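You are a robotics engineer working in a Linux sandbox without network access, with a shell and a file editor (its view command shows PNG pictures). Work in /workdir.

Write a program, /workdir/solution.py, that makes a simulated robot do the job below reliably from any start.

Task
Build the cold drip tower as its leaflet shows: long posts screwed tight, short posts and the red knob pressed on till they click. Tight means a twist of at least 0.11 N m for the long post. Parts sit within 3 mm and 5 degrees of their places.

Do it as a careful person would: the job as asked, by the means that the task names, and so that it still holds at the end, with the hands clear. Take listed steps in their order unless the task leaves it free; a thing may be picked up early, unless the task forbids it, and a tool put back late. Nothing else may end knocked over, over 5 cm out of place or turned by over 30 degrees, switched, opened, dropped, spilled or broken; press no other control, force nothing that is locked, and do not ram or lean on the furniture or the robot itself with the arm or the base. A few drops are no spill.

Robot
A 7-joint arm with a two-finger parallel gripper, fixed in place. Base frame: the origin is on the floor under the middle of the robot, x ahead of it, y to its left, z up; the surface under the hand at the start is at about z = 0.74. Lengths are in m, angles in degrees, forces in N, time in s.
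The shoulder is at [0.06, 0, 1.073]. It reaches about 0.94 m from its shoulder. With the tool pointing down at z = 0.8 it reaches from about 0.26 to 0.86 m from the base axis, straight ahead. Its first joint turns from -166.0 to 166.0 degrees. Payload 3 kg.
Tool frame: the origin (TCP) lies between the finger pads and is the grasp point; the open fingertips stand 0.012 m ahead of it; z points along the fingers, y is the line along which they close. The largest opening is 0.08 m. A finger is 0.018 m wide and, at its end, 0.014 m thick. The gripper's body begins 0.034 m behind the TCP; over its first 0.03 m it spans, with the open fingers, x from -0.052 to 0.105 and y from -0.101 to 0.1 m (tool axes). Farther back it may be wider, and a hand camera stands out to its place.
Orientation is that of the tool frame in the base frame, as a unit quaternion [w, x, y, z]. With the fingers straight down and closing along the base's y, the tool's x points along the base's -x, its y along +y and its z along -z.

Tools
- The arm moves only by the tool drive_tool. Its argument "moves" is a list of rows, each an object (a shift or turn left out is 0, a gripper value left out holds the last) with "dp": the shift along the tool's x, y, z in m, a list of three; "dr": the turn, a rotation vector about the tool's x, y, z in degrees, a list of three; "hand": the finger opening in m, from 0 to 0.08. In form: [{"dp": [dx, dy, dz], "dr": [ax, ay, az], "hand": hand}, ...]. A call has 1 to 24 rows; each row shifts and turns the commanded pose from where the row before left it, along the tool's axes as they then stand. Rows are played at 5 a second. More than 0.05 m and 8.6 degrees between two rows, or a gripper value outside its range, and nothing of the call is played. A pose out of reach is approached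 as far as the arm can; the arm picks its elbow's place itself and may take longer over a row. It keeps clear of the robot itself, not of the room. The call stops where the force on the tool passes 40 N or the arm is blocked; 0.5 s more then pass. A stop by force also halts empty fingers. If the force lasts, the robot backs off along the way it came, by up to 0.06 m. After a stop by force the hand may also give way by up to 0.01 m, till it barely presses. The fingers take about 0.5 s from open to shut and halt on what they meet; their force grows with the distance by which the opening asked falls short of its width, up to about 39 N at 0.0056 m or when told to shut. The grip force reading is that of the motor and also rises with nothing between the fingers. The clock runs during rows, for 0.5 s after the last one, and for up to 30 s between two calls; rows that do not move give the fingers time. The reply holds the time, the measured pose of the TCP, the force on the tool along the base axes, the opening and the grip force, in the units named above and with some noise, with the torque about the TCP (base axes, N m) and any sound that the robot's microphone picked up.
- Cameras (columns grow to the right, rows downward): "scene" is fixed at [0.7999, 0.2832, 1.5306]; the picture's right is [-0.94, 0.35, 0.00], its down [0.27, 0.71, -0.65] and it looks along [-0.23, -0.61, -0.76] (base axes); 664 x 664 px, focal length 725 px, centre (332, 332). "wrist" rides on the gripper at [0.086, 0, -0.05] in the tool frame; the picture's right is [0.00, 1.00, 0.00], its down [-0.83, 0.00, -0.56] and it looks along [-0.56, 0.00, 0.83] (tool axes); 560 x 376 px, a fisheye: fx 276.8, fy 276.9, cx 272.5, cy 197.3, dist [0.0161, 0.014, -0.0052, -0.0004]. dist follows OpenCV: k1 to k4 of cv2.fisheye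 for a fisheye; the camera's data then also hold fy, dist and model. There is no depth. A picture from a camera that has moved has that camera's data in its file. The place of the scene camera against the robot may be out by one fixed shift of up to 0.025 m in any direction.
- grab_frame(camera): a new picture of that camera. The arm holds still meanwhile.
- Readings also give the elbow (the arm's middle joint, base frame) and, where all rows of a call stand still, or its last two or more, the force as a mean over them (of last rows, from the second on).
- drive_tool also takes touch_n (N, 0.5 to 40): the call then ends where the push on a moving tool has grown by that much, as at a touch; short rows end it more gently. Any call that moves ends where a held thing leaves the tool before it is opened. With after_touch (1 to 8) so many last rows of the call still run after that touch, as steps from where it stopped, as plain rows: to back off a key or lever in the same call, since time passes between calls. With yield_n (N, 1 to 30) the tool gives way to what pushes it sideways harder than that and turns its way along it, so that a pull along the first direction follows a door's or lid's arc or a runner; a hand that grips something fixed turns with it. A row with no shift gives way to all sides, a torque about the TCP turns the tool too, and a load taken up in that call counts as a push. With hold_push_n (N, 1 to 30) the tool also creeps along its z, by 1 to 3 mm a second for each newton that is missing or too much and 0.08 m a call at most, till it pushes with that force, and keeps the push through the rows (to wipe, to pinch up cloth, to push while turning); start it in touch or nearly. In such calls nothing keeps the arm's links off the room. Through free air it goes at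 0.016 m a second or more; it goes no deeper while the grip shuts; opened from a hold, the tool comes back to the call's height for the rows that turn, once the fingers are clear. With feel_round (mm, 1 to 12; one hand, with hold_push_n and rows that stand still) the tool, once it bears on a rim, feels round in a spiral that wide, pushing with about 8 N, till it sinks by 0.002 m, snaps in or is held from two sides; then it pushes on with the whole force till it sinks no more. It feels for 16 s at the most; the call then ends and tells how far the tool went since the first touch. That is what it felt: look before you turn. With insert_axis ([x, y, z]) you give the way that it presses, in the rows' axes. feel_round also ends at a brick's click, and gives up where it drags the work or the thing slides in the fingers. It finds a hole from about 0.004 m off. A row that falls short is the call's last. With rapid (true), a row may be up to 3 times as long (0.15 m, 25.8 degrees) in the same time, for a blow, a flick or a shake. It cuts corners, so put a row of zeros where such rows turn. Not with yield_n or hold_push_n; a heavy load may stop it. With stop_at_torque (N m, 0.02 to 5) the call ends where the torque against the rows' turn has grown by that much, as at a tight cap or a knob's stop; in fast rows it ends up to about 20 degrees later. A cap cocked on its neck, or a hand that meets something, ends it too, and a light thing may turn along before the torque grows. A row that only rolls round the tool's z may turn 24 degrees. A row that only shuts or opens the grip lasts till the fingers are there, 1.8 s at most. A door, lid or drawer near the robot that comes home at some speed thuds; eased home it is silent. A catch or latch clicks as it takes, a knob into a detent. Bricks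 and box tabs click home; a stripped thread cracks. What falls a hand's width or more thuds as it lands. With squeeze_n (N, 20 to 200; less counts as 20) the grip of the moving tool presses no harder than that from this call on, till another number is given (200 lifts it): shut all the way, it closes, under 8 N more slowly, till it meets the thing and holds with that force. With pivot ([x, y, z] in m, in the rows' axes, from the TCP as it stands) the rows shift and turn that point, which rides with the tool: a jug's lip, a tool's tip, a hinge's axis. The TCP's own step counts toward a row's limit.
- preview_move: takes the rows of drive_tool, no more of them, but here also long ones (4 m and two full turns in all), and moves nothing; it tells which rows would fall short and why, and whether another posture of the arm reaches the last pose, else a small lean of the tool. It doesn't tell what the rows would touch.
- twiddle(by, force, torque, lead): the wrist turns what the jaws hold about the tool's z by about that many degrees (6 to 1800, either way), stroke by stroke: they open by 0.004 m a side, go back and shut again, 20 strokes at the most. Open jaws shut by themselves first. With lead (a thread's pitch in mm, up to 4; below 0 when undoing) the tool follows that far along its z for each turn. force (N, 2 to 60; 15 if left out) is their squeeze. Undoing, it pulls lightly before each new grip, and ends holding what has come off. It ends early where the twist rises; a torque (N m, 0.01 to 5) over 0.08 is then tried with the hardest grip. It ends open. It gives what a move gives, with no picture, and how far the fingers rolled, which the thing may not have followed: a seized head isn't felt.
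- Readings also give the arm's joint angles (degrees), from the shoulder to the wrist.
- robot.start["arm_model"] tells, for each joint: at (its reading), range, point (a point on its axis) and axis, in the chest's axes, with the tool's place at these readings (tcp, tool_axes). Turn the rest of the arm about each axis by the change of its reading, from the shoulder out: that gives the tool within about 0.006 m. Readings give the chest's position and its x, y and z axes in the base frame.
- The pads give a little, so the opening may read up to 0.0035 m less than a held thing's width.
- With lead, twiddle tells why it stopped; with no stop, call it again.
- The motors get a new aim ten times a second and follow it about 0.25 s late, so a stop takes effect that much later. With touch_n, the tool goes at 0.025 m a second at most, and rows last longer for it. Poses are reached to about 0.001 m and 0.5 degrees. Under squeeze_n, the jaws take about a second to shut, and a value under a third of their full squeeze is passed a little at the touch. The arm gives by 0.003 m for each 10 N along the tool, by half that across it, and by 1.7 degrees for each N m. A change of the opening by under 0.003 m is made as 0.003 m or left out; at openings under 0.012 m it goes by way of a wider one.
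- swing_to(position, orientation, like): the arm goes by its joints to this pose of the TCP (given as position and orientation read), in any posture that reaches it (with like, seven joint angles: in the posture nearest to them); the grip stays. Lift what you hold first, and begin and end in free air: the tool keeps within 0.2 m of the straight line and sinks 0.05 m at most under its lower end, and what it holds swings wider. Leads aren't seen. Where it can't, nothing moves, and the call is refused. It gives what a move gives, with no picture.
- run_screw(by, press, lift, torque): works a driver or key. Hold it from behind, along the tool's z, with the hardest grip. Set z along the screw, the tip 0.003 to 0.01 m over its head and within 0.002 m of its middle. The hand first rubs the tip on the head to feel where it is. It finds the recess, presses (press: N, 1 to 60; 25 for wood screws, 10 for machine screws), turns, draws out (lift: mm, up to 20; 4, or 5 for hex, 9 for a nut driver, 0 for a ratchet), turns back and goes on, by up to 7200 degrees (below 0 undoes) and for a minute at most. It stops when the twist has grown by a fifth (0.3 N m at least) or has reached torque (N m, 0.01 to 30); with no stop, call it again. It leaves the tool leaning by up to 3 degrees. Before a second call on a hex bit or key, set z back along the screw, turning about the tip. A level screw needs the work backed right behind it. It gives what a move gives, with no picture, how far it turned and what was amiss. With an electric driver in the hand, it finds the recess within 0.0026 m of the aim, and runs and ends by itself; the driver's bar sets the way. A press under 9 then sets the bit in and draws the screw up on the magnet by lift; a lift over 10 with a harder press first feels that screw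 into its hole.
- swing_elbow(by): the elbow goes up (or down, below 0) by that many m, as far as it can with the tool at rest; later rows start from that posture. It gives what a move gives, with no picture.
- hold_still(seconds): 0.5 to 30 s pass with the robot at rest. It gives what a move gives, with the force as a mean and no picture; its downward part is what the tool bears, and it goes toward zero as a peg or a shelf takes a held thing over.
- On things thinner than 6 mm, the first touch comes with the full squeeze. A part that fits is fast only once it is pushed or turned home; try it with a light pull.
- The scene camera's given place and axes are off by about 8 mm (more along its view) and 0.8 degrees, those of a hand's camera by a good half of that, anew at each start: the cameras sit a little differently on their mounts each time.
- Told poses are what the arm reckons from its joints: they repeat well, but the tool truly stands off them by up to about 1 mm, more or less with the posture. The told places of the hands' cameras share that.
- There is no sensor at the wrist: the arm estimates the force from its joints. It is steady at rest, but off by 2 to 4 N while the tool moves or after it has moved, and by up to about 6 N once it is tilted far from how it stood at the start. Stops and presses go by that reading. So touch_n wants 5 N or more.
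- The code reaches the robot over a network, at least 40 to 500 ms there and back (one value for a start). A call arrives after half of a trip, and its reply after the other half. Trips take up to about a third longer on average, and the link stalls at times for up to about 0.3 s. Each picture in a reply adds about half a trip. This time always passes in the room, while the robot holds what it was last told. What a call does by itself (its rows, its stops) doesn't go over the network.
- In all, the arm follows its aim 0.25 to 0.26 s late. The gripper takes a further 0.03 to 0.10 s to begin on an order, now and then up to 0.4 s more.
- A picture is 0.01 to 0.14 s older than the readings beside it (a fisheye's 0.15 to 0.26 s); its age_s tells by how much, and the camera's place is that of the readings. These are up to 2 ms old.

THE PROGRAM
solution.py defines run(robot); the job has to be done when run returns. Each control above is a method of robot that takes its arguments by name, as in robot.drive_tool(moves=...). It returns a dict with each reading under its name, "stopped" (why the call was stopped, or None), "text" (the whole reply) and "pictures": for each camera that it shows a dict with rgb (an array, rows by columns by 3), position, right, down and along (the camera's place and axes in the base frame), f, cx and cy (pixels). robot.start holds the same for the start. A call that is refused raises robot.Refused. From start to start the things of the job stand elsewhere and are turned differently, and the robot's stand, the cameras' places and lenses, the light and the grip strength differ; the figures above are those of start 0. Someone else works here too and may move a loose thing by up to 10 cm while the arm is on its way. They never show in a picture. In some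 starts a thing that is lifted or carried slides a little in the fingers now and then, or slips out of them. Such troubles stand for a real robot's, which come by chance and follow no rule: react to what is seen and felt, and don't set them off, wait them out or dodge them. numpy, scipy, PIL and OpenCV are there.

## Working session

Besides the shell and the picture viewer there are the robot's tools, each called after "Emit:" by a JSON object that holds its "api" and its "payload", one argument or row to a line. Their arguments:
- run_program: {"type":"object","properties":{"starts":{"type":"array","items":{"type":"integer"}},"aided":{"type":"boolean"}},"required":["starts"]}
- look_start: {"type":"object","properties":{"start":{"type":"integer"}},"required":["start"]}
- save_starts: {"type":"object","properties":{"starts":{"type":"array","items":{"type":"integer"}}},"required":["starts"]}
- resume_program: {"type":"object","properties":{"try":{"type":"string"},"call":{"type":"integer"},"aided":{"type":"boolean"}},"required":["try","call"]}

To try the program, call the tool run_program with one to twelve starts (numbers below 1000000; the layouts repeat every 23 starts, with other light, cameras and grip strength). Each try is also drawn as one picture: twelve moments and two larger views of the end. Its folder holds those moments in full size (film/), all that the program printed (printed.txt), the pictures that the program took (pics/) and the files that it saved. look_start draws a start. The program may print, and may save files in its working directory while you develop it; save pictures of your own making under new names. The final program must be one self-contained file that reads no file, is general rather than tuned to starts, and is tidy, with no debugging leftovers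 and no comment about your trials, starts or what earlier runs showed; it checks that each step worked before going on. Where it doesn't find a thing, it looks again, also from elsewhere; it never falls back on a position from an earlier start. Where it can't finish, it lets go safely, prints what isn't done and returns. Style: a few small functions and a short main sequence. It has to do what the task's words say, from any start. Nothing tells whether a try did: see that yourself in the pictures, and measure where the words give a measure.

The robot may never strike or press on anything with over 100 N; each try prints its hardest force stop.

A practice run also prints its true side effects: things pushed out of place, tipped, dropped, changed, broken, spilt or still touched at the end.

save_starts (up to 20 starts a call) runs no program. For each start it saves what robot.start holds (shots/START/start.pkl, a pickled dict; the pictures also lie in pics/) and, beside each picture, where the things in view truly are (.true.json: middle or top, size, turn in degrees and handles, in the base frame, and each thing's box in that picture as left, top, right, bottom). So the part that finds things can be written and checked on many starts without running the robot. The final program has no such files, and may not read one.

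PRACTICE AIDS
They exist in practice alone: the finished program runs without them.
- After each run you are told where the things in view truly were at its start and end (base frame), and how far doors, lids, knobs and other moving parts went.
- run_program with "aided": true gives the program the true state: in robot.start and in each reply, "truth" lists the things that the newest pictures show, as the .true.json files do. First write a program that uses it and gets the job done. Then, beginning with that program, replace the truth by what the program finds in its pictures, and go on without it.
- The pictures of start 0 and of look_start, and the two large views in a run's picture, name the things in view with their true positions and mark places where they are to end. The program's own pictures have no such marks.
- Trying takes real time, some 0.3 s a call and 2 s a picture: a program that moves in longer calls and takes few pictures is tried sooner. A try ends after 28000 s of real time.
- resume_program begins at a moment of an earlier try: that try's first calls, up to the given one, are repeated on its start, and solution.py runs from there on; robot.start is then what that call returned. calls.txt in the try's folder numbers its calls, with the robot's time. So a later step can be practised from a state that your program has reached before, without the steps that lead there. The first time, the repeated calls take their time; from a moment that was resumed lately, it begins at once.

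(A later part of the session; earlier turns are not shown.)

View /tmp/l.png

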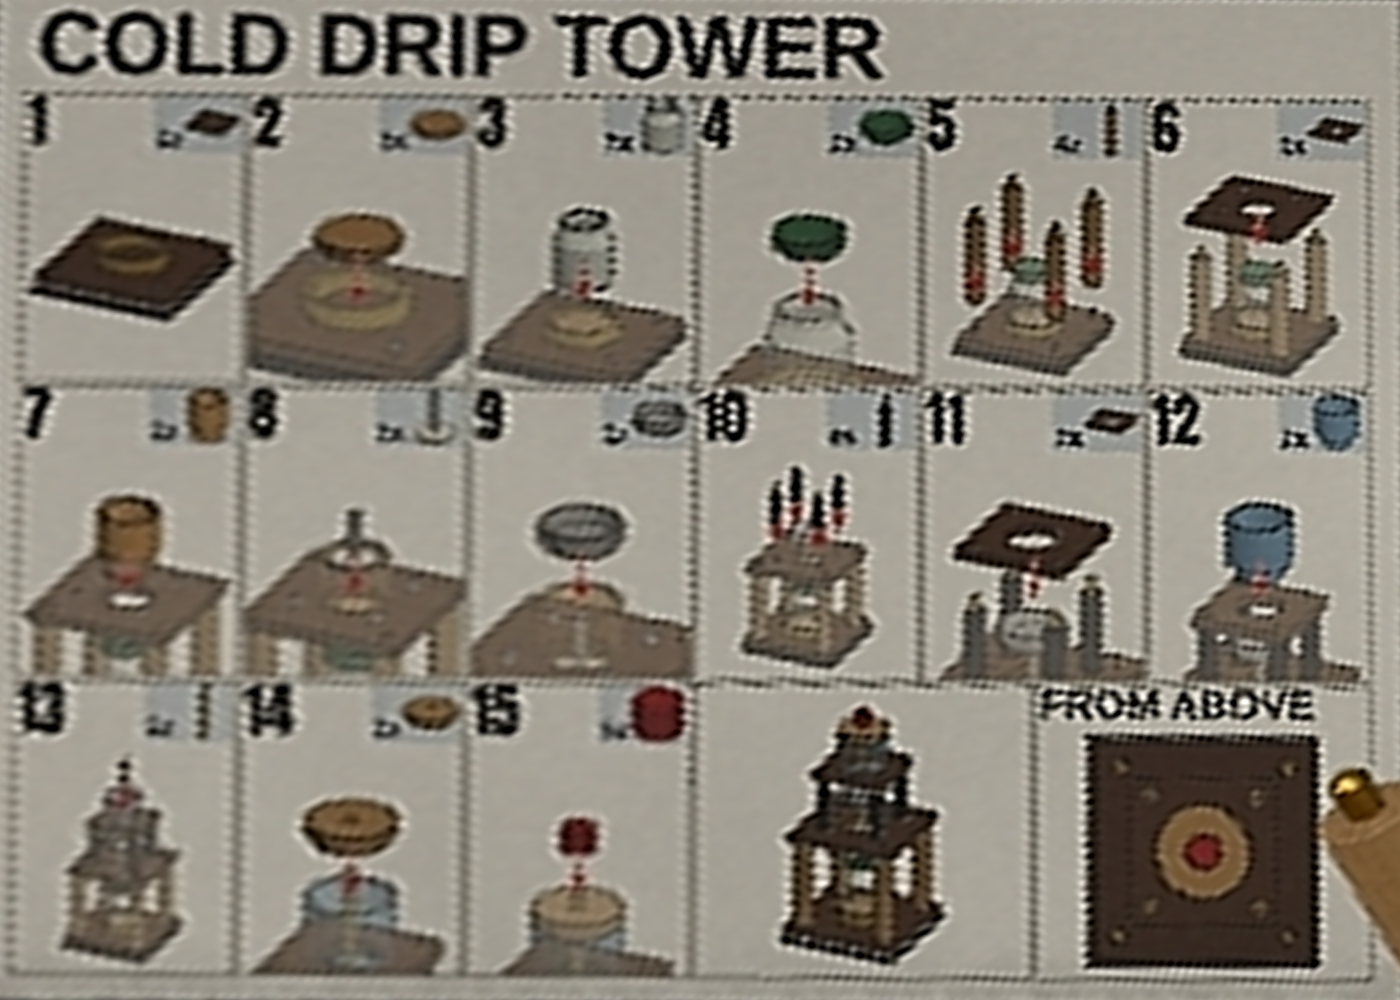

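Emit:
{"api": "save_starts", "payload": {
  "starts": [20,21,22,23,24,25,46,47]
}}

```text
shots/20: start.pkl, pics/000_scene.true.json, pics/000_wrist.true.json
shots/21: start.pkl, pics/000_scene.true.json, pics/000_wrist.true.json
shots/22: start.pkl, pics/000_scene.true.json, pics/000_wrist.true.json
shots/23: start.pkl, pics/000_scene.true.json, pics/000_wrist.true.json
shots/24: start.pkl, pics/000_scene.true.json, pics/000_wrist.true.json
shots/25: start.pkl, pics/000_scene.true.json, pics/000_wrist.true.json
shots/46: start.pkl, pics/000_scene.true.json, pics/000_wrist.true.json
shots/47: start.pkl, pics/000_scene.true.json, pics/000_wrist.true.json
```

```bash
cd /workdir; python3 -c "
import pickle,json
import numpy as np
for i in [0,23,46,1,24,47,2,25,20,21,22]:
    s=pickle.load(open(f'shots/{i}/start.pkl','rb'))
    T=json.load(open(f'shots/{i}/pics/000_scene.true.json'))['things']
    b=T[0]
    w=s['pictures']['wrist']
    print(i,s['position'],b['centre'],b['yaw'],T[1]['centre'],T[4]['centre'],s['pictures']['scene']['position'],s['pictures']['scene']['f'],w['position']-s['position'],w['right'],w['along'])
for t in json.load(open(f'shots/1/pics/000_scene.true.json'))['things']: print(t)
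"
cat > dev/lib0.py <<'E'
import numpy as np, cv2, pickle
from scipy.spatial.transform import Rotation as Rot

DOWN = np.diag([-1.0, 1.0, -1.0])
def rz(d): return Rot.from_euler('z', d, degrees=True).as_matrix()
def ry(d): return Rot.from_euler('y', d, degrees=True).as_matrix()
def rx(d): return Rot.from_euler('x', d, degrees=True).as_matrix()
def pose_of(r):
    w, x, y, z = r['orientation']
    return np.array(r['position'], float), Rot.from_quat([x, y, z, w]).as_matrix()

class Arm:
    def __init__(s, robot):
        s.robot = robot; s.last = robot.start; s.n = 0
    def rows(s, targets, step=0.04, turn=8.0, hand=None):
        p, R = pose_of(s.last); out = []
        for q, S in targets:
            rv = Rot.from_matrix(R.T @ S).as_rotvec(degrees=True)
            n = int(max(1, np.ceil(np.linalg.norm(q - p) / step), np.ceil(np.linalg.norm(rv) / turn)))
            d = (q - p) / n; dR = Rot.from_rotvec(rv / n, degrees=True).as_matrix()
            for i in range(n):
                row = {'dp': (R.T @ d).tolist(), 'dr': (rv / n).tolist()}
                if hand is not None: row['hand'] = hand
                out.append(row); R = R @ dR
            p = q
        return out
    def go(s, p, R=None, step=0.04, hand=None, **kw):
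        if R is None: R = pose_of(s.last)[1]
        rows = s.rows([(np.array(p, float), R)], step, hand=hand)
        for i in range(0, len(rows), 24):
            s.last = s.robot.drive_tool(moves=rows[i:i + 24], **kw)
            if s.last['stopped']:
                print('STOP', s.last['stopped']); break
        q, S = pose_of(s.last)
        print('go', np.round(p, 4), 'err mm', np.round((q - p) * 1000, 1), np.round(Rot.from_matrix(R.T @ S).as_rotvec(degrees=True), 2), s.last['time_s'], s.last['wrist_force'], s.last['grip_width'], list(s.last['pictures']))
        return s.last
    def snap(s, name, cam='wrist'):
        r = s.robot.grab_frame(camera=cam)
        r = dict(r); r['last'] = {k: v for k, v in s.last.items() if k != 'pictures'}
        pickle.dump(r, open(f'{s.n:03d}_{name}.pkl', 'wb')); s.n += 1
        return r
CAM = np.array([0.086, 0, -0.05]); ALONG = np.array([-0.563, 0, 0.826])
def view(target, dist, yaw, pitch):
    R = rz(yaw) @ DOWN @ ry(pitch)
    return np.array(target) - R @ (CAM + ALONG * dist), R
E
cat dev/lib0.py > solution.py; cat >> solution.py <<'E'
def run(robot):
    a = Arm(robot)
    print(robot.start['truth'])
    p, R = pose_of(a.last)
    r = a.go(p + [0, 0, 0.05], DOWN)
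    print(r['text']); print(list(r))
    r = a.snap('first'); print(r['text']); print(list(r))
    for y in (0.40, 0.31, 0.22, 0.13):
        for f in (0.75, 0.47, 0.2):
            t = np.array([0.831 + 0.152 * f, y, 0.74 + 0.262 * f])
            p, R = view(t, 0.17 if f > .3 else 0.22, 0, 0)
            p[2] = max(p[2], 0.9)
            p[0] = min(p[0], 0.831 + (p[2] - 0.74) * 0.58 - 0.05)
            a.go([0.72, y, 1.05], R)
            a.go(p, R)
            r = a.snap('leaf')
            print([t['name'] for t in r.get('truth', [])] if isinstance(r.get('truth'), list) else r.get('truth'))
    a.go([0.6, 0.1, 1.05], R)
    T = robot.start['truth']
    if isinstance(T, dict): T = T['things']
    for t in T[:13]:
        c = np.array(t['centre'])
        yaw = np.degrees(np.arctan2(c[1], c[0] - 0.06))
        R = rz(yaw) @ DOWN
        a.go([c[0], c[1], 0.92], R)
        r = a.snap(t['name'].replace(' ', '_'))
        print(r.get('truth'))
E
```

```text
0 [0.2161, -0.3737, 1.0097] [0.671, -0.379, 0.758] -158.0 [0.617, -0.199, 0.744] [0.491, -0.478, 0.75] [0.7999 0.2832 1.5306] 725.1 [-0.0862  0.0007  0.0499] [-1.7e-03  1.0e+00 -3.0e-04] [ 5.631e-01  7.000e-04 -8.264e-01]
23 [0.2217, -0.3238, 1.0034] [0.671, -0.379, 0.758] -158.0 [0.617, -0.2, 0.744] [0.491, -0.478, 0.75] [0.7965 0.3738 1.4347] 753.6 [-0.0865  0.0005  0.0494] [0.001 1.    0.   ] [ 5.632e-01 -5.000e-04 -8.264e-01]
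46 [0.5079, -0.1132, 1.0609] [0.671, -0.379, 0.758] -158.0 [0.617, -0.2, 0.744] [0.491, -0.478, 0.75] [-0.0567 -0.6003  1.3904] 725.3 [-0.0855  0.0005  0.0498] [-2.e-04  1.e+00  6.e-04] [ 5.613e-01  6.000e-04 -8.276e-01]
1 [0.4019, 0.0797, 1.0294] [0.612, 0.177, 0.758] 82.0 [0.574, 0.514, 0.744] [0.667, -0.052, 0.75] [ 0.381  -0.5138  1.3787] 628.4 [-0.0853  0.0006  0.0488] [-1.e-04  1.e+00 -1.e-04] [ 0.5626  0.     -0.8267]
24 [0.4572, -0.0561, 1.0014] [0.612, 0.177, 0.758] 82.0 [0.574, 0.514, 0.744] [0.667, -0.052, 0.75] [0.0555 1.0482 1.614 ] 912.2 [-0.0859  0.0008  0.0495] [ 9.e-04  1.e+00 -7.e-04] [ 0.5628 -0.0011 -0.8266]
47 [0.4006, 0.1132, 1.0101] [0.612, 0.177, 0.758] 82.0 [0.574, 0.514, 0.744] [0.667, -0.052, 0.75] [ 0.3041 -0.4615  1.412 ] 655.1 [-0.0863  0.0007  0.0498] [-3.e-04  1.e+00  4.e-04] [ 5.621e-01  5.000e-04 -8.271e-01]
2 [0.4498, -0.2264, 1.0904] [0.741, 0.22, 0.758] -155.0 [0.571, 0.263, 0.744] [0.68, 0.02, 0.75] [0.2321 0.9166 1.3762] 620.3 [-0.0859  0.0002  0.0501] [-0.0016  1.      0.0017] [ 0.5605  0.0023 -0.8282]
25 [0.2591, 0.4099, 1.0025] [0.741, 0.221, 0.758] -155.0 [0.571, 0.263, 0.744] [0.68, 0.02, 0.75] [ 0.2342 -0.4143  1.5245] 690.6 [-0.0866 -0.0003  0.05  ] [0.0024 1.     0.0025] [ 5.615e-01  8.000e-04 -8.275e-01]
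20 [0.4671, 0.1297, 1.0158] [0.669, 0.215, 0.758] -94.0 [0.452, 0.242, 0.744] [0.641, 0.043, 0.75] [0.1815 0.8325 1.549 ] 672.4 [-0.0861  0.0006  0.0501] [-1.6e-03  1.0e+00  7.0e-04] [ 0.5602  0.0014 -0.8283]
21 [0.3462, -0.1932, 1.0418] [0.616, -0.066, 0.758] -78.0 [0.448, 0.07, 0.744] [0.661, -0.269, 0.75] [0.4232 0.6469 1.4061] 670.2 [-0.0856 -0.0002  0.0497] [-6.0e-04  1.0e+00 -1.1e-03] [ 5.623e-01 -6.000e-04 -8.269e-01]
22 [0.4656, -0.1366, 1.0251] [0.665, 0.1, 0.758] -91.0 [0.558, 0.539, 0.744] [0.642, -0.067, 0.75] [0.1583 1.0396 1.7896] 912.2 [-0.0861  0.0004  0.0498] [-0.001   1.     -0.0016] [ 5.617e-01 -7.000e-04 -8.274e-01]
{'name': 'drip tower base', 'centre': [0.612, 0.177, 0.758], 'size': [0.14, 0.14, 0.036], 'yaw': 82.0, 'tilt': 0, 'foot_top_z': [0.74, 0.776], 'box': [237, 328, 346, 408]}
{'name': 'cork coaster', 'centre': [0.574, 0.514, 0.744], 'size': [0.055, 0.055, 0.008], 'yaw': -96.0, 'tilt': 0, 'foot_top_z': [0.74, 0.748], 'box': [197, 257, 227, 276]}
{'name': 'glass carafe', 'centre': [0.404, 0.071, 0.77], 'size': [0.054, 0.054, 0.06], 'yaw': 121.0, 'tilt': 0, 'foot_top_z': [0.74, 0.8], 'box': [137, 416, 186, 476]}
{'name': 'carafe collar', 'centre': [0.637, 0.35, 0.748], 'size': [0.046, 0.046, 0.015], 'yaw': 136.0, 'tilt': 0, 'foot_top_z': [0.74, 0.755], 'box': [257, 292, 284, 312]}
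{'name': 'large shelf', 'centre': [0.667, -0.052, 0.75], 'size': [0.13, 0.13, 0.021], 'yaw': -87.0, 'tilt': 0, 'foot_top_z': [0.74, 0.761], 'box': [322, 417, 461, 527]}
{'name': 'amber grounds glass', 'centre': [0.475, 0.171, 0.768], 'size': [0.055, 0.054, 0.056], 'yaw': 178.0, 'tilt': 0, 'foot_top_z': [0.74, 0.796], 'box': [177, 355, 219, 407]}
{'name': 'filter disc', 'centre': [0.561, 0.362, 0.761], 'size': [0.036, 0.036, 0.043], 'yaw': -109.0, 'tilt': 0, 'foot_top_z': [0.74, 0.783], 'box': [215, 291, 236, 319]}
{'name': 'spreader dish', 'centre': [0.754, 0.436, 0.747], 'size': [0.054, 0.053, 0.015], 'yaw': -25.0, 'tilt': 0, 'foot_top_z': [0.74, 0.755], 'box': [301, 256, 330, 276]}
{'name': 'small shelf', 'centre': [0.734, 0.331, 0.745], 'size': [0.088, 0.088, 0.01], 'yaw': -90.0, 'tilt': 0, 'foot_top_z': [0.74, 0.75], 'box': [295, 279, 360, 320]}
{'name': 'blue water glass', 'centre': [0.772, 0.535, 0.768], 'size': [0.059, 0.058, 0.056], 'yaw': 87.0, 'tilt': 0, 'foot_top_z': [0.74, 0.796], 'box': [291, 212, 321, 249]}
{'name': 'valve rod', 'centre': [0.654, -0.163, 0.781], 'size': [0.008, 0.008, 0.071], 'yaw': -90.0, 'tilt': 0, 'foot_top_z': [0.746, 0.817], 'box': [420, 499, 432, 534]}
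{'name': 'water glass lid', 'centre': [0.855, -0.083, 0.747], 'size': [0.058, 0.058, 0.014], 'yaw': 110.0, 'tilt': 0, 'foot_top_z': [0.74, 0.754], 'box': [504, 423, 550, 460]}
{'name': 'long post', 'centre': [0.774, 0.115, 0.799], 'size': [0.022, 0.022, 0.119], 'yaw': 107.0, 'tilt': 0, 'foot_top_z': [0.74, 0.859], 'box': [396, 305, 416, 375]}
{'name': 'long post', 'centre': [0.785, 0.061, 0.799], 'size': [0.022, 0.022, 0.119], 'yaw': 110.0, 'tilt': 0, 'foot_top_z': [0.74, 0.859], 'box': [419, 325, 442, 396]}
{'name': 'long post', 'centre': [0.769, -0.015, 0.799], 'size': [0.022, 0.022, 0.119], 'yaw': 91.0, 'tilt': 0, 'foot_top_z': [0.74, 0.859], 'box': [436, 361, 462, 435]}
{'name': 'long post', 'centre': [0.87, -0.151, 0.799], 'size': [0.022, 0.022, 0.119], 'yaw': 93.0, 'tilt': 0, 'foot_top_z': [0.74, 0.859], 'box': [559, 411, 599, 487]}
```

Emit:
{"api": "run_program", "payload": {
  "starts": [1],
  "aided": true
}}

```text
start 1: the program ran to its end; ended at 86 s after 65 calls; force stops 0; side effects: none; picture: runs/003_start1/film.png
truly, at the start (base frame, m): drip tower base middle [0.612, 0.177, 0.758], turned 82.0 degrees; cork coaster middle [0.574, 0.514, 0.744], turned -96.0 degrees; glass carafe middle [0.404, 0.071, 0.77], turned 121.0 degrees; carafe collar middle [0.637, 0.35, 0.748], turned 136.0 degrees; large shelf middle [0.667, -0.052, 0.75], turned -87.0 degrees; amber grounds glass middle [0.475, 0.171, 0.768], turned 178.0 degrees; filter disc middle [0.561, 0.362, 0.761], turned -109.0 degrees; spreader dish middle [0.754, 0.436, 0.747], turned -25.0 degrees; small shelf middle [0.734, 0.331, 0.745], turned -90.0 degrees; blue water glass middle [0.772, 0.535, 0.768], turned 87.0 degrees; valve rod middle [0.654,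 -0.163, 0.781], turned -90.0 degrees; water glass lid middle [0.855, -0.083, 0.747], turned 110.0 degrees; long post middle [0.774, 0.115, 0.799], turned 107.0 degrees; long post middle [0.785, 0.061, 0.799], turned 110.0 degrees; long post middle [0.769, -0.015, 0.799], turned 91.0 degrees; long post middle [0.87, -0.151, 0.799], turned 93.0 degrees
truly, at the end (base frame, m): drip tower base middle [0.612, 0.177, 0.758], turned 82.0 degrees; cork coaster middle [0.574, 0.514, 0.744], turned -96.0 degrees; glass carafe middle [0.404, 0.071, 0.77], turned 121.0 degrees; carafe collar middle [0.637, 0.35, 0.748], turned 136.0 degrees; large shelf middle [0.667, -0.052, 0.75], turned -87.0 degrees; amber grounds glass middle [0.475, 0.171, 0.768], turned 178.0 degrees; filter disc middle [0.561, 0.362, 0.761], turned -109.0 degrees; spreader dish middle [0.754, 0.436, 0.747], turned -25.0 degrees; small shelf middle [0.734, 0.331, 0.745], turned -90.0 degrees; blue water glass middle [0.772, 0.535, 0.768], turned 87.0 degrees; valve rod middle [0.654, -0.163, 0.781], turned -90.0 degrees; water glass lid middle [0.855, -0.083, 0.747], turned 110.0 degrees; long post middle [0.774, 0.115, 0.799], turned 107.0 degrees; long post middle [0.785, 0.061, 0.799], turned 110.0 degrees; long post middle [0.769, -0.015, 0.799], turned 91.0 degrees; long post middle [0.87, -0.151, 0.799], turned 93.0 degrees
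0.87, -0.151, 0.799], 'size': [0.022, 0.022, 0.119], 'yaw': 93.0, 'tilt': 0, 'foot_top_z': [0.74, 0.859]}]
go [0.774 0.115 0.92 ] err mm [-0.5 -0.2  1.1] [-0.11 -0.01 -0.37] 85.3 [0.1, -1.0, 0.5] 0.08 []
[{'name': 'drip tower base', 'centre': [0.612, 0.177, 0.758], 'size': [0.14, 0.14, 0.036], 'yaw': 82.0, 'tilt': 0, 'foot_top_z': [0.74, 0.776]}, {'name': 'cork coaster', 'centre': [0.574, 0.514, 0.744], 'size': [0.055, 0.055, 0.008], 'yaw': -96.0, 'tilt': 0, 'foot_top_z': [0.74, 0.748]}, {'name': 'glass carafe', 'centre': [0.404, 0.071, 0.77], 'size': [0.054, 0.054, 0.06], 'yaw': 121.0, 'tilt': 0, 'foot_top_z': [0.74, 0.8]}, {'name': 'carafe collar', 'centre': [0.637, 0.35, 0.748], 'size': [0.046, 0.046, 0.015], 'yaw': 136.0, 'tilt': 0, 'foot_top_z': [0.74, 0.755]}, {'name': 'large shelf', 'centre': [0.667, -0.052, 0.75], 'size': [0.13, 0.13, 0.021], 'yaw': -87.0, 'tilt': 0, 'foot_top_z': [0.74, 0.761]}, {'name': 'amber grounds glass', 'centre': [0.475, 0.171, 0.768], 'size': [0.055, 0.054, 0.056], 'yaw': 178.0, 'tilt': 0, 'foot_top_z': [0.74, 0.796]}, {'name': 'filter disc', 'centre': [0.561, 0.362, 0.761], 'size': [0.036, 0.036, 0.043], 'yaw': -109.0, 'tilt': 0, 'foot_top_z': [0.74, 0.783]}, {'name': 'spreader dish', 'centre': [0.754, 0.436, 0.747], 'size': [0.054, 0.053, 0.015], 'yaw': -25.0, 'tilt': 0, 'foot_top_z': [0.74, 0.755]}, {'name': 'small shelf', 'centre': [0.734, 0.331, 0.745], 'size': [0.088, 0.088, 0.01], 'yaw': -90.0, 'tilt': 0, 'foot_top_z': [0.74, 0.75]}, {'name': 'blue water glass', 'centre': [0.772, 0.535, 0.768], 'size': [0.059, 0.058, 0.056], 'yaw': 87.0, 'tilt': 0, 'foot_top_z': [0.74, 0.796]}, {'name': 'valve rod', 'centre': [0.654, -0.163, 0.781], 'size': [0.008, 0.008, 0.071], 'yaw': -90.0, 'tilt': 0, 'foot_top_z': [0.746, 0.817]}, {'name': 'water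 glass lid', 'centre': [0.855, -0.083, 0.747], 'size': [0.058, 0.058, 0.014], 'yaw': 110.0, 'tilt': 0, 'foot_top_z': [0.74, 0.754]}, {'name': 'long post', 'centre': [0.774, 0.115, 0.799], 'size': [0.022, 0.022, 0.119], 'yaw': 107.0, 'tilt': 0, 'foot_top_z': [0.74, 0.859]}, {'name': 'long post', 'centre': [0.785, 0.061, 0.799], 'size': [0.022, 0.022, 0.119], 'yaw': 110.0, 'tilt': 0, 'foot_top_z': [0.74, 0.859]}, {'name': 'long post', 'centre': [0.769, -0.015, 0.799], 'size': [0.022, 0.022, 0.119], 'yaw': 91.0, 'tilt': 0, 'foot_top_z': [0.74, 0.859]}, {'name': 'long post', 'centre': [0.87, -0.151, 0.799], 'size': [0.022, 0.022, 0.119], 'yaw': 93.0, 'tilt': 0, 'foot_top_z': [0.74, 0.859]}]
```

```bash
cd /workdir; ls runs/003_start1 runs/003_start1/pics | head -80; cut -c1-260 runs/003_start1/printed.txt | grep -v "^\[" | head -90; head -5 runs/003_start1/calls.txt | cut -c1-300
```

```text
runs/003_start1:
000_first.pkl
001_leaf.pkl
002_leaf.pkl
003_leaf.pkl
004_leaf.pkl
005_leaf.pkl
006_leaf.pkl
007_leaf.pkl
008_leaf.pkl
009_leaf.pkl
010_leaf.pkl
011_leaf.pkl
012_leaf.pkl
013_drip_tower_base.pkl
014_cork_coaster.pkl
015_glass_carafe.pkl
016_carafe_collar.pkl
017_large_shelf.pkl
018_amber_grounds_glass.pkl
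019_filter_disc.pkl
020_spreader_dish.pkl
021_small_shelf.pkl
022_blue_water_glass.pkl
023_valve_rod.pkl
024_water_glass_lid.pkl
025_long_post.pkl
calls.txt
film
film.png
pics
printed.txt
solution.py

runs/003_start1/pics:
000_scene.json
000_scene.png
000_wrist.json
000_wrist.png
002_wrist.json
002_wrist.png
006_wrist.json
006_wrist.png
009_wrist.json
009_wrist.png
012_wrist.json
012_wrist.png
016_wrist.json
016_wrist.png
019_wrist.json
019_wrist.png
023_wrist.json
023_wrist.png
027_wrist.json
027_wrist.png
031_wrist.json
031_wrist.png
035_wrist.json
035_wrist.png
038_wrist.json
038_wrist.png
042_wrist.json
042_wrist.png
046_wrist.json
046_wrist.png
049_wrist.json
049_wrist.png
052_wrist.json
052_wrist.png
054_wrist.json
054_wrist.png
057_wrist.json
057_wrist.png
059_wrist.json
059_wrist.png
062_wrist.json
062_wrist.png
064_wrist.json
064_wrist.png
066_wrist.json
go [0.4019 0.0797 1.0794] err mm [-0.3 -0.1  0.3] [ 0.   -0.11  0.  ] 1.0 [-1.5, -0.4, 0.4] 0.08 []
time_s: 1.0
position: [0.4016, 0.0796, 1.0797]
orientation: [0.001, 0.0, 1.0, 0.0]
wrist_force: [-1.5, -0.4, 0.4]
moment: [0.02, -0.05, 0.1]
grip_width: 0.08
finger_force: 0.1
joint angles: [13.0, -36.2, 0.2, 151.6, 0.1, 64.5, 13.1]
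elbow: [-0.057, -0.0269, 1.377]
joints allow a turn about the tool's z of: [130.0, -280.0]
chest position: [0.0001, 0.0002, 1.0729]
chest axes: [[1.0, 0.0, 0.0], [0.0, 1.0, 0.0], [0.0, 0.0, 1.0]]
taken
go [0.72 0.4  1.05] err mm [ 0.1  0.4 -1. ] [-0.11  0.11  0.  ] 4.6 [0.6, -1.0, -0.4] 0.08 []
go [0.9353 0.4    1.0269] err mm [-200.7   -0.3   21.1] [-0.23  0.11  0.  ] 5.7 [0.8, 0.3, 0.7] 0.08 []
go [0.72 0.4  1.05] err mm [-0.7 -0.3  0.2] [ 0.23 -0.11  0.  ] 6.9 [1.5, 1.3, -0.3] 0.08 []
go [0.8927 0.4    0.9536] err mm [-155.9   -0.4   86.7] [ 0.11 -0.23  0.  ] 8.1 [-0.9, -0.2, 0.8] 0.08 []
go [0.72 0.4  1.05] err mm [ 0.1 -0.6 -1. ] [0.34 0.23 0.  ] 9.3 [1.0, 0.3, 0.0] 0.08 []
go [0.8235 0.4    0.9241] err mm [-82.6  -0.3  98.1] [0.23 0.11 0.  ] 10.5 [0.4, -0.6, -0.7] 0.08 []
go [0.72 0.31 1.05] err mm [-0.5  0.2 -0.7] [-0.11  0.   -0.11] 12.3 [-0.3, 0.0, -1.4] 0.08 []
go [0.9353 0.31   1.0269] err mm [-1.536e+02 -1.000e-01  1.720e+01] [-0.23 -0.11  0.  ] 13.5 [0.4, -1.5, 0.8] 0.08 []
go [0.72 0.31 1.05] err mm [ 0.2 -0.1 -0.6] [ 0.   -0.11 -0.11] 15.4 [-0.3, -0.1, -0.7] 0.08 []
go [0.8927 0.31   0.9536] err mm [-103.    -1.1   55.4] [ 0.    0.11 -0.11] 17.2 [0.5, -0.7, -0.7] 0.08 []
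go [0.72 0.31 1.05] err mm [-0.7  0.2  1.4] [ 0.   -0.11 -0.11] 19.1 [0.1, 0.5, 0.0] 0.08 []
go [0.8235 0.31   0.9241] err mm [-23.4  -0.2  27.4] [-0.11  0.    0.34] 20.7 [0.9, 0.1, 1.2] 0.08 []
go [0.72 0.22 1.05] err mm [-0.2 -1.  -1.6] [ 0.    0.   -0.11] 22.8 [-1.1, 0.2, -1.3] 0.08 []
go [0.9353 0.22   1.0269] err mm [-120.6   -0.7   13.3] [ 0.    0.   -0.11] 24.6 [-0.2, -0.5, 0.9] 0.08 []
go [0.72 0.22 1.05] err mm [-0.4  0.2 -0.1] [ 0.11 -0.11 -0.11] 26.7 [-0.3, 0.5, 0.9] 0.08 []
go [0.8927 0.22   0.9536] err mm [-67.3  -0.4  35.7] [ 0.    0.11 -0.11] 28.4 [-1.7, -0.3, 0.6] 0.08 []
go [0.72 0.22 1.05] err mm [ 0.7 -0.1 -0.9] [0.   0.   0.46] 31.1 [0.3, -0.3, -1.2] 0.08 []
go [0.8235 0.22   0.9241] err mm [-0.3  1.1  0.9] [ 0.    0.23 -0.11] 33.6 [-0.3, -1.0, 0.4] 0.08 []
go [0.72 0.13 1.05] err mm [-1.3 -0.5 -0.3] [ 0.   -0.23 -0.11] 35.8 [0.2, 0.0, -0.7] 0.08 []
go [0.9353 0.13   1.0269] err mm [-98.1  -0.8  10. ] [-0.11 -0.34  0.  ] 37.7 [1.2, -0.2, 0.0] 0.08 []
go [0.72 0.13 1.05] err mm [-0.6 -0.3 -0.9] [ 0.   -0.34  0.  ] 39.8 [1.8, 0.6, -0.5] 0.08 []
go [0.8927 0.13   0.9536] err mm [-45.7   0.4  24.7] [0.11 0.11 0.  ] 41.5 [-0.1, -1.1, -0.2] 0.08 []
go [0.72 0.13 1.05] err mm [0.7 0.3 0.2] [-0.11  0.11 -0.11] 44.4 [0.0, -1.0, -0.1] 0.08 []
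go [0.8235 0.13   0.9241] err mm [ 0.2 -0.6  0.4] [ 0.11 -0.23  0.  ] 46.8 [-1.2, -1.4, -0.7] 0.08 []
go [0.6  0.1  1.05] err mm [-0.9  0.7  0.6] [-0.34  0.11 -0.11] 49.3 [0.1, -0.5, 0.8] 0.08 []
go [0.612 0.177 0.92 ] err mm [ 0.8 -1.5  0.2] [ 0.24 -0.08  0.29] 51.5 [1.0, -0.2, 0.7] 0.08 []
go [0.574 0.514 0.92 ] err mm [-0.3 -0.3 -0.9] [ 0.26 -0.02 -0.03] 54.2 [0.6, -0.7, 1.1] 0.08 []
go [0.404 0.071 0.92 ] err mm [ 0.7  0.1 -0.2] [-0.47  0.07 -0.04] 57.6 [-0.5, 1.1, 1.1] 0.08 []
go [0.637 0.35  0.92 ] err mm [-0.5  0.7 -2.7] [ 0.35  0.45 -0.19] 60.6 [-0.9, 0.7, -1.3] 0.08 []
go [ 0.667 -0.052  0.92 ] err mm [-1.3  0.4 -0.7] [-0.11  0.    0.03] 64.7 [0.2, -0.9, 0.5] 0.08 []
go [0.475 0.171 0.92 ] err mm [0.5 0.1 0.2] [ 0.02 -0.11  0.13] 68.2 [-0.3, 0.0, -0.9] 0.08 []
go [0.561 0.362 0.92 ] err mm [-0.4  0.2 -1. ] [-0.21  0.29 -0.04] 70.3 [-1.0, 0.1, -1.5] 0.08 []
go [0.754 0.436 0.92 ] err mm [-12.   -5.8   0.5] [ 0.1  -0.33 -0.16] 72.9 [-0.6, -0.2, -0.2] 0.08 []
go [0.734 0.331 0.92 ] err mm [-0.2 -0.5  1.2] [ 0.05 -0.22  0.14] 74.8 [-0.2, 0.1, -1.1] 0.08 []
go [0.772 0.535 0.92 ] err mm [ -23.9 -118.3   -0.4] [-0.07  0.22  6.07] 76.6 [0.0, 0.0, -0.1] 0.08 []
go [ 0.654 -0.163  0.92 ] err mm [-0.2  0.2 -0.3] [-0.29 -0.42 -0.06] 80.9 [-0.9, -0.3, 0.1] 0.08 []
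go [ 0.855 -0.083  0.92 ] err mm [-0.3 -0.6 -1.3] [0.35 0.1  0.46] 83.2 [-1.3, 0.3, 0.9] 0.08 []
go [0.774 0.115 0.92 ] err mm [-0.5 -0.2  1.1] [-0.11 -0.01 -0.37] 85.3 [0.1, -1.0, 0.5] 0.08 []
1 1.0 s drive_tool
2 1.2 s grab_frame
3 4.6 s drive_tool
4 5.7 s drive_tool
5 5.8 s grab_frame
```

```bash
cd /workdir; cat > dev/mont.py <<'E'
import sys, pickle, numpy as np, cv2, os
out, cols, scale = sys.argv[1], int(sys.argv[2]), float(sys.argv[3])
ims=[]
for f in sys.argv[4:]:
    if f.endswith('.pkl'):
        r=pickle.load(open(f,'rb')); im=list(r['pictures'].values())[-1]['rgb'][:,:,::-1].copy()
    else: im=cv2.imread(f)
    im=cv2.resize(im,None,fx=scale,fy=scale,interpolation=cv2.INTER_CUBIC)
    cv2.putText(im,os.path.basename(f),(40,20),0,0.5,(0,0,255),1); ims.append(im)
h=max(i.shape[0] for i in ims); w=max(i.shape[1] for i in ims)
ims=[cv2.copyMakeBorder(i,0,h-i.shape[0],0,w-i.shape[1],0) for i in ims]
while len(ims)%cols: ims.append(ims[0]*0)
cv2.imwrite(out,np.vstack([np.hstack(ims[i:i+cols]) for i in range(0,len(ims),cols)]))
E
cd runs/003_start1; python3 ../../dev/mont.py /tmp/a.jpg 2 1.7 006* 008* 009* 012*;  python3 ../../dev/mont.py /tmp/b.jpg 3 1.15 013* 015* 016* 017* 020* 023*; grep -n "^\[" printed.txt | awk '{print length($0)}' | tr '\n' ' '; grep -c "short post" printed.txt
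```

```text
2297 237 60 260 260 260 260 260 260 260 260 260 260 260 260 2298 2298 2298 2298 2298 2298 2298 2298 2298 2298 2298 2298 2298 0
```

View /tmp/a.jpg

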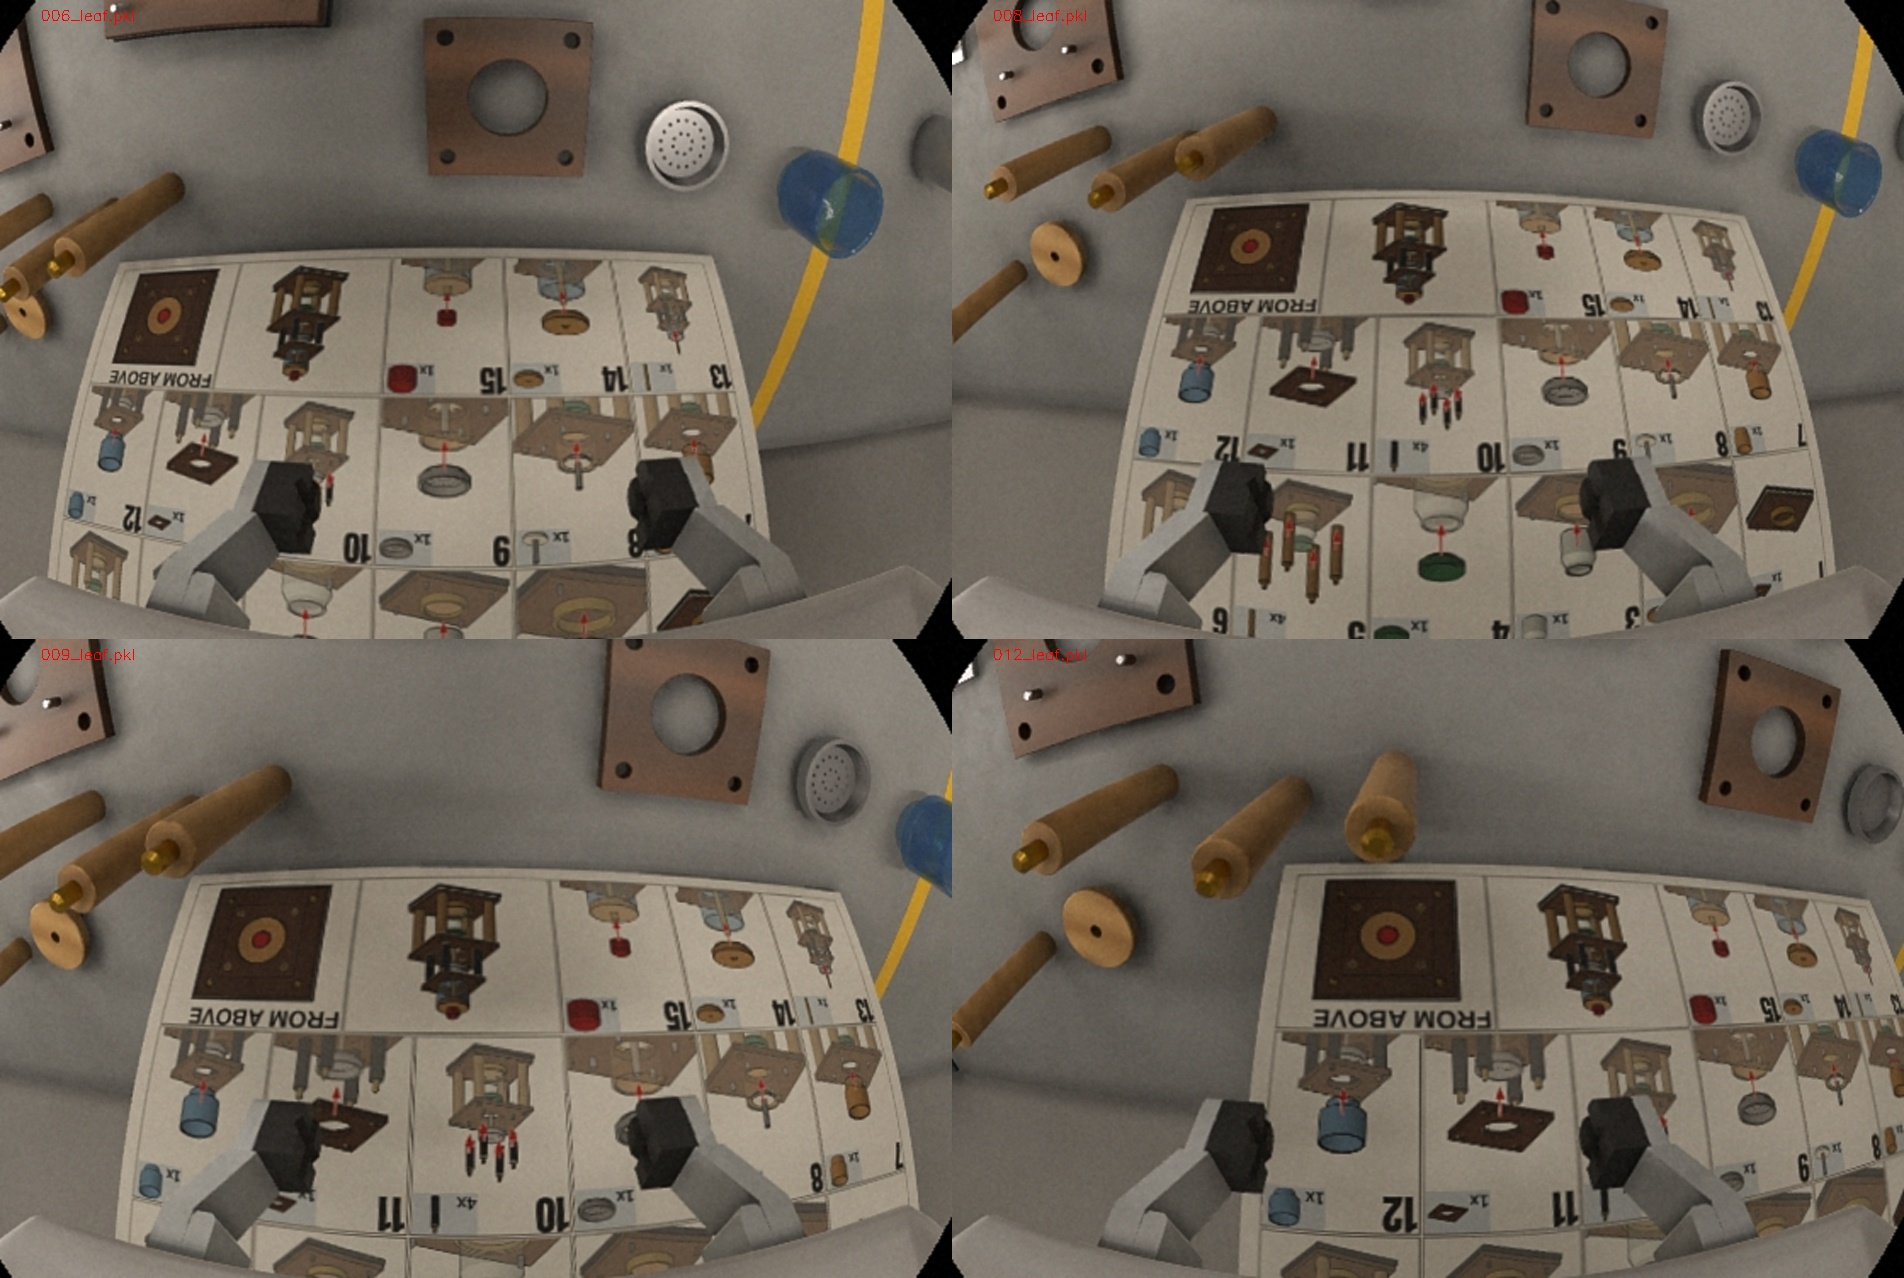

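View /tmp/b.jpg

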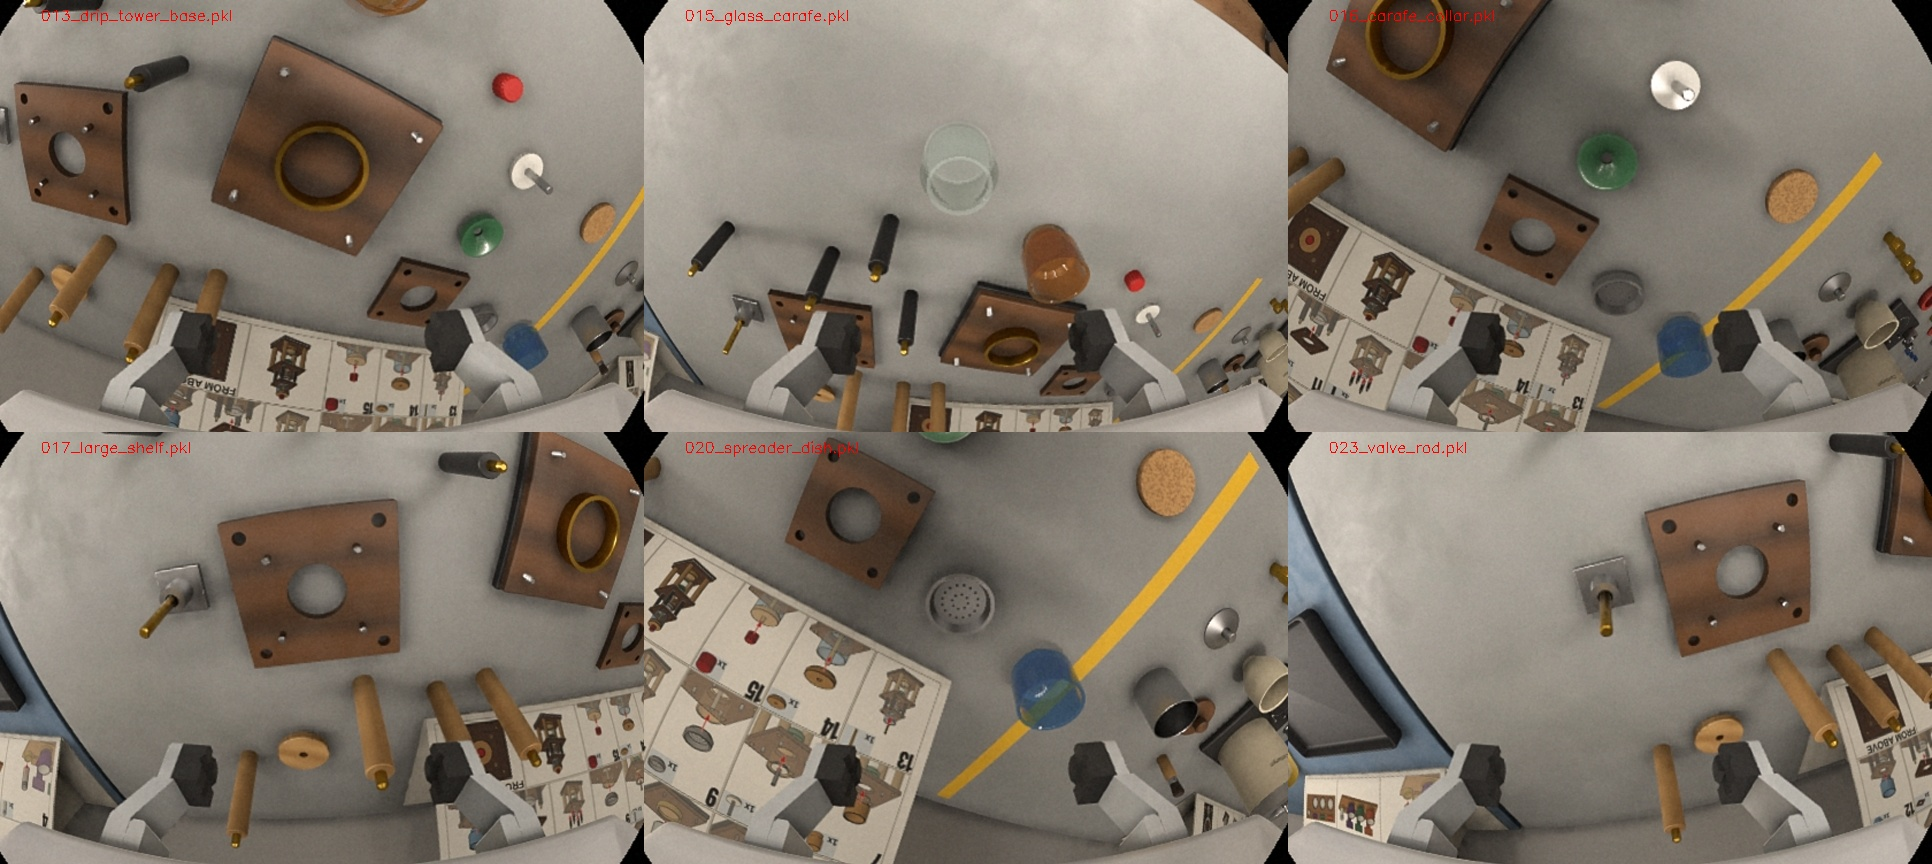

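```bash
cd /workdir
cat > dev/cal0.py <<'E'
import sys, glob, pickle, time, numpy as np, cv2
sys.path.insert(0,'/workdir/dev')
from lib0 import *
from scipy.optimize import least_squares
def rays(c,uv,df=0,dc=(0,0),dk=0):
    m=(uv-[c['cx']+dc[0],c['cy']+dc[1]])/[c['f']+df,c['fy']+df]; td=np.linalg.norm(m,axis=1); t=td.copy(); k=c['dist']
    for i in range(6): t=td/(1+(k[0]+dk)*t**2+k[1]*t**4+k[2]*t**6+k[3]*t**8)
    return np.c_[m*(np.sin(t)/np.maximum(td,1e-9))[:,None],np.cos(t)]
def axes(c): return Rot.from_matrix(np.c_[c['right'],c['down'],c['along']]).as_matrix()
def calibrate(cams,intr=False,verbose=True):
    sift=cv2.SIFT_create(contrastThreshold=0.02,enable_precise_upscale=True); F=[]
    mask=np.zeros((376,560),np.uint8); cv2.circle(mask,(272,197),295,255,-1); mask[325:]=0; mask[262:,80:200]=0; mask[262:,360:480]=0
    for c in cams:
        k,d=sift.detectAndCompute(cv2.cvtColor(c['rgb'],cv2.COLOR_RGB2GRAY),mask); F.append((np.array([p.pt for p in k]),d))
    M=[]; bf=cv2.BFMatcher()
    for i in range(len(cams)):
        for j in range(i):
            for a,b in bf.knnMatch(F[i][1],F[j][1],k=2):
                if a.distance<0.7*b.distance: M.append((i,j,*F[i][0][a.queryIdx],*F[j][0][a.trainIdx]))
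    M=np.array(M); P=np.array([c['position'] for c in cams]); A=np.array([axes(c) for c in cams])
    def res(x,M,pts=False):
        I=M[:,0].astype(int); J=M[:,1].astype(int); dR=Rot.from_rotvec(x[3:6],degrees=True).as_matrix()
        o=P+A@x[:3]/1000; ex=(x[6],x[7:9],x[9]/100) if len(x)>6 else ()
        a=np.einsum('nij,nj->ni',(A@dR)[I],rays(cams[0],M[:,2:4],*ex)); b=np.einsum('nij,nj->ni',(A@dR)[J],rays(cams[0],M[:,4:6],*ex))
        w=o[J]-o[I]; n=np.cross(a,b); nn=(n*n).sum(1)+1e-12
        s=(np.cross(w,b)*n).sum(1)/nn; t=(np.cross(w,a)*n).sum(1)/nn
        e=(w*n).sum(1)/np.sqrt(nn)/np.hypot(s,t)*277
        if pts: return e,o[I]+a*s[:,None],s,t,np.linalg.norm(w,axis=1)
        return e
    x=np.zeros(10 if intr else 6); e,X,s,t,w=res(x,M,True); M=M[(abs(e)<12)&(s>.05)&(t>.05)&(X[:,2]>.7)&(w>.03)&(s<.8)]
    for sc in (2,.5,.3):
        r=least_squares(res,x,args=(M,),loss='cauchy',f_scale=sc); x=r.x
    e,X,s,t,w=res(x,M,True)
    if verbose: print(len(M),'x',x.round(2),'med',np.median(abs(e)).round(3),'sd',(np.sqrt(np.diag(np.linalg.inv(r.jac.T@r.jac)))*0.3).round(2))
    return x,X[abs(e)<.5]
if __name__=='__main__':
    rs=[pickle.load(open(f,'rb')) for f in sorted(glob.glob(sys.argv[1]+'/*.pkl'))]
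    rs=[r for r in rs if 'wrist' in r['pictures']]
    for r in rs[::2][:14]:
        p,R=pose_of(r); c=r['pictures']['wrist']
        print((R.T@(c['position']-p)*1000).round(1),Rot.from_matrix(R.T@axes(c)).as_euler('zyx',degrees=True).round(2),((p-r['last']['position'])*1000).round(1),c['age_s'],round(r['time_s']-r['last']['time_s'],2))
    cams=[r['pictures']['wrist'] for r in rs]
    calibrate(cams); calibrate(cams,True); calibrate(cams[::2]); calibrate(cams[1::2])
E
time python3 dev/cal0.py runs/003_start1
```

```text
Traceback (most recent call last):
  File "/workdir/dev/cal0.py", line 40, in <module>
    p,R=pose_of(r); c=r['pictures']['wrist']
        ~~~~~~~^^^
  File "/workdir/dev/lib0.py", line 9, in pose_of
    w, x, y, z = r['orientation']
                 ~^^^^^^^^^^^^^^^
KeyError: 'orientation'

real	0m0.930s
user	0m0.765s
sys	0m0.165s
```

```bash
cd /workdir; sed -i "s/p,R=pose_of(r); c=/p,R=pose_of(r['last']); c=/; s/,round(r\['time_s'\]-r\['last'\]\['time_s'\],2))/,list(r))/" dev/cal0.py; time python3 dev/cal0.py runs/003_start1
```

```text
[ 85.2   0.6 -48.8] [ 8.999e+01 -3.413e+01 -2.000e-02] [0. 0. 0.] 0.23 ['stopped', 'text', 'taken', 'truth', 'pictures', 'last']
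[ 85.2   0.4 -49.1] [ 8.995e+01 -3.409e+01 -1.000e-02] [0. 0. 0.] 0.218 ['stopped', 'text', 'taken', 'truth', 'pictures', 'last']
[ 85.    0.6 -48.1] [ 8.990e+01 -3.411e+01  8.000e-02] [0. 0. 0.] 0.224 ['stopped', 'text', 'taken', 'truth', 'pictures', 'last']
[ 85.2   0.7 -47.7] [ 90.06 -34.09   0.16] [0. 0. 0.] 0.236 ['stopped', 'text', 'taken', 'truth', 'pictures', 'last']
[ 85.4   0.6 -48.8] [ 9.001e+01 -3.420e+01  7.000e-02] [0. 0. 0.] 0.231 ['stopped', 'text', 'taken', 'truth', 'pictures', 'last']
[ 85.4   0.6 -48.7] [ 8.991e+01 -3.413e+01 -4.000e-02] [0. 0. 0.] 0.218 ['stopped', 'text', 'taken', 'truth', 'pictures', 'last']
[ 85.2   0.7 -48.5] [ 8.997e+01 -3.411e+01 -1.000e-02] [0. 0. 0.] 0.232 ['stopped', 'text', 'taken', 'truth', 'pictures', 'last']
[ 84.9   1.  -48.4] [ 89.95 -34.22  -0.24] [0. 0. 0.] 0.234 ['stopped', 'text', 'taken', 'truth', 'pictures', 'last']
[ 85.4   0.3 -48.6] [ 9.007e+01 -3.431e+01 -3.000e-02] [0. 0. 0.] 0.218 ['stopped', 'text', 'taken', 'truth', 'pictures', 'last']
[ 85.1   0.2 -48.5] [ 89.87 -34.18  -0.15] [0. 0. 0.] 0.233 ['stopped', 'text', 'taken', 'truth', 'pictures', 'last']
[ 85.    0.5 -48.7] [ 8.993e+01 -3.418e+01 -1.000e-02] [0. 0. 0.] 0.225 ['stopped', 'text', 'taken', 'truth', 'pictures', 'last']
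[ 84.8   0.5 -48.9] [ 9.005e+01 -3.427e+01 -7.000e-02] [0. 0. 0.] 0.219 ['stopped', 'text', 'taken', 'truth', 'pictures', 'last']
[ 85.3   0.7 -48. ] [ 8.997e+01 -3.412e+01 -1.000e-02] [0. 0. 0.] 0.207 ['stopped', 'text', 'taken', 'truth', 'pictures', 'last']
16136 x [-1.22 -9.44 -0.56 -0.44 -0.    0.14] med 0.354 sd [0.08 1.42 2.1  0.01 0.01 0.  ]
16136 x [ -0.7  -10.41   0.89  -0.24   0.36   0.11  -0.33   1.95  -0.94   0.05] med 0.349 sd [0.09 1.41 2.09 0.02 0.04 0.01 0.1  0.21 0.09 0.03]
3551 x [ 1.800e-01 -3.735e+01  4.129e+01 -2.100e-01 -1.000e-02  1.000e-02] med 0.317 sd [0.16 2.81 4.2  0.02 0.02 0.01]
3617 x [-2.910e+00  6.656e+01 -1.141e+02 -7.900e-01  1.100e-01  2.200e-01] med 0.352 sd [0.16 4.24 6.23 0.02 0.02 0.01]
real	0m14.023s
user	0m22.366s
sys	0m0.775s
```

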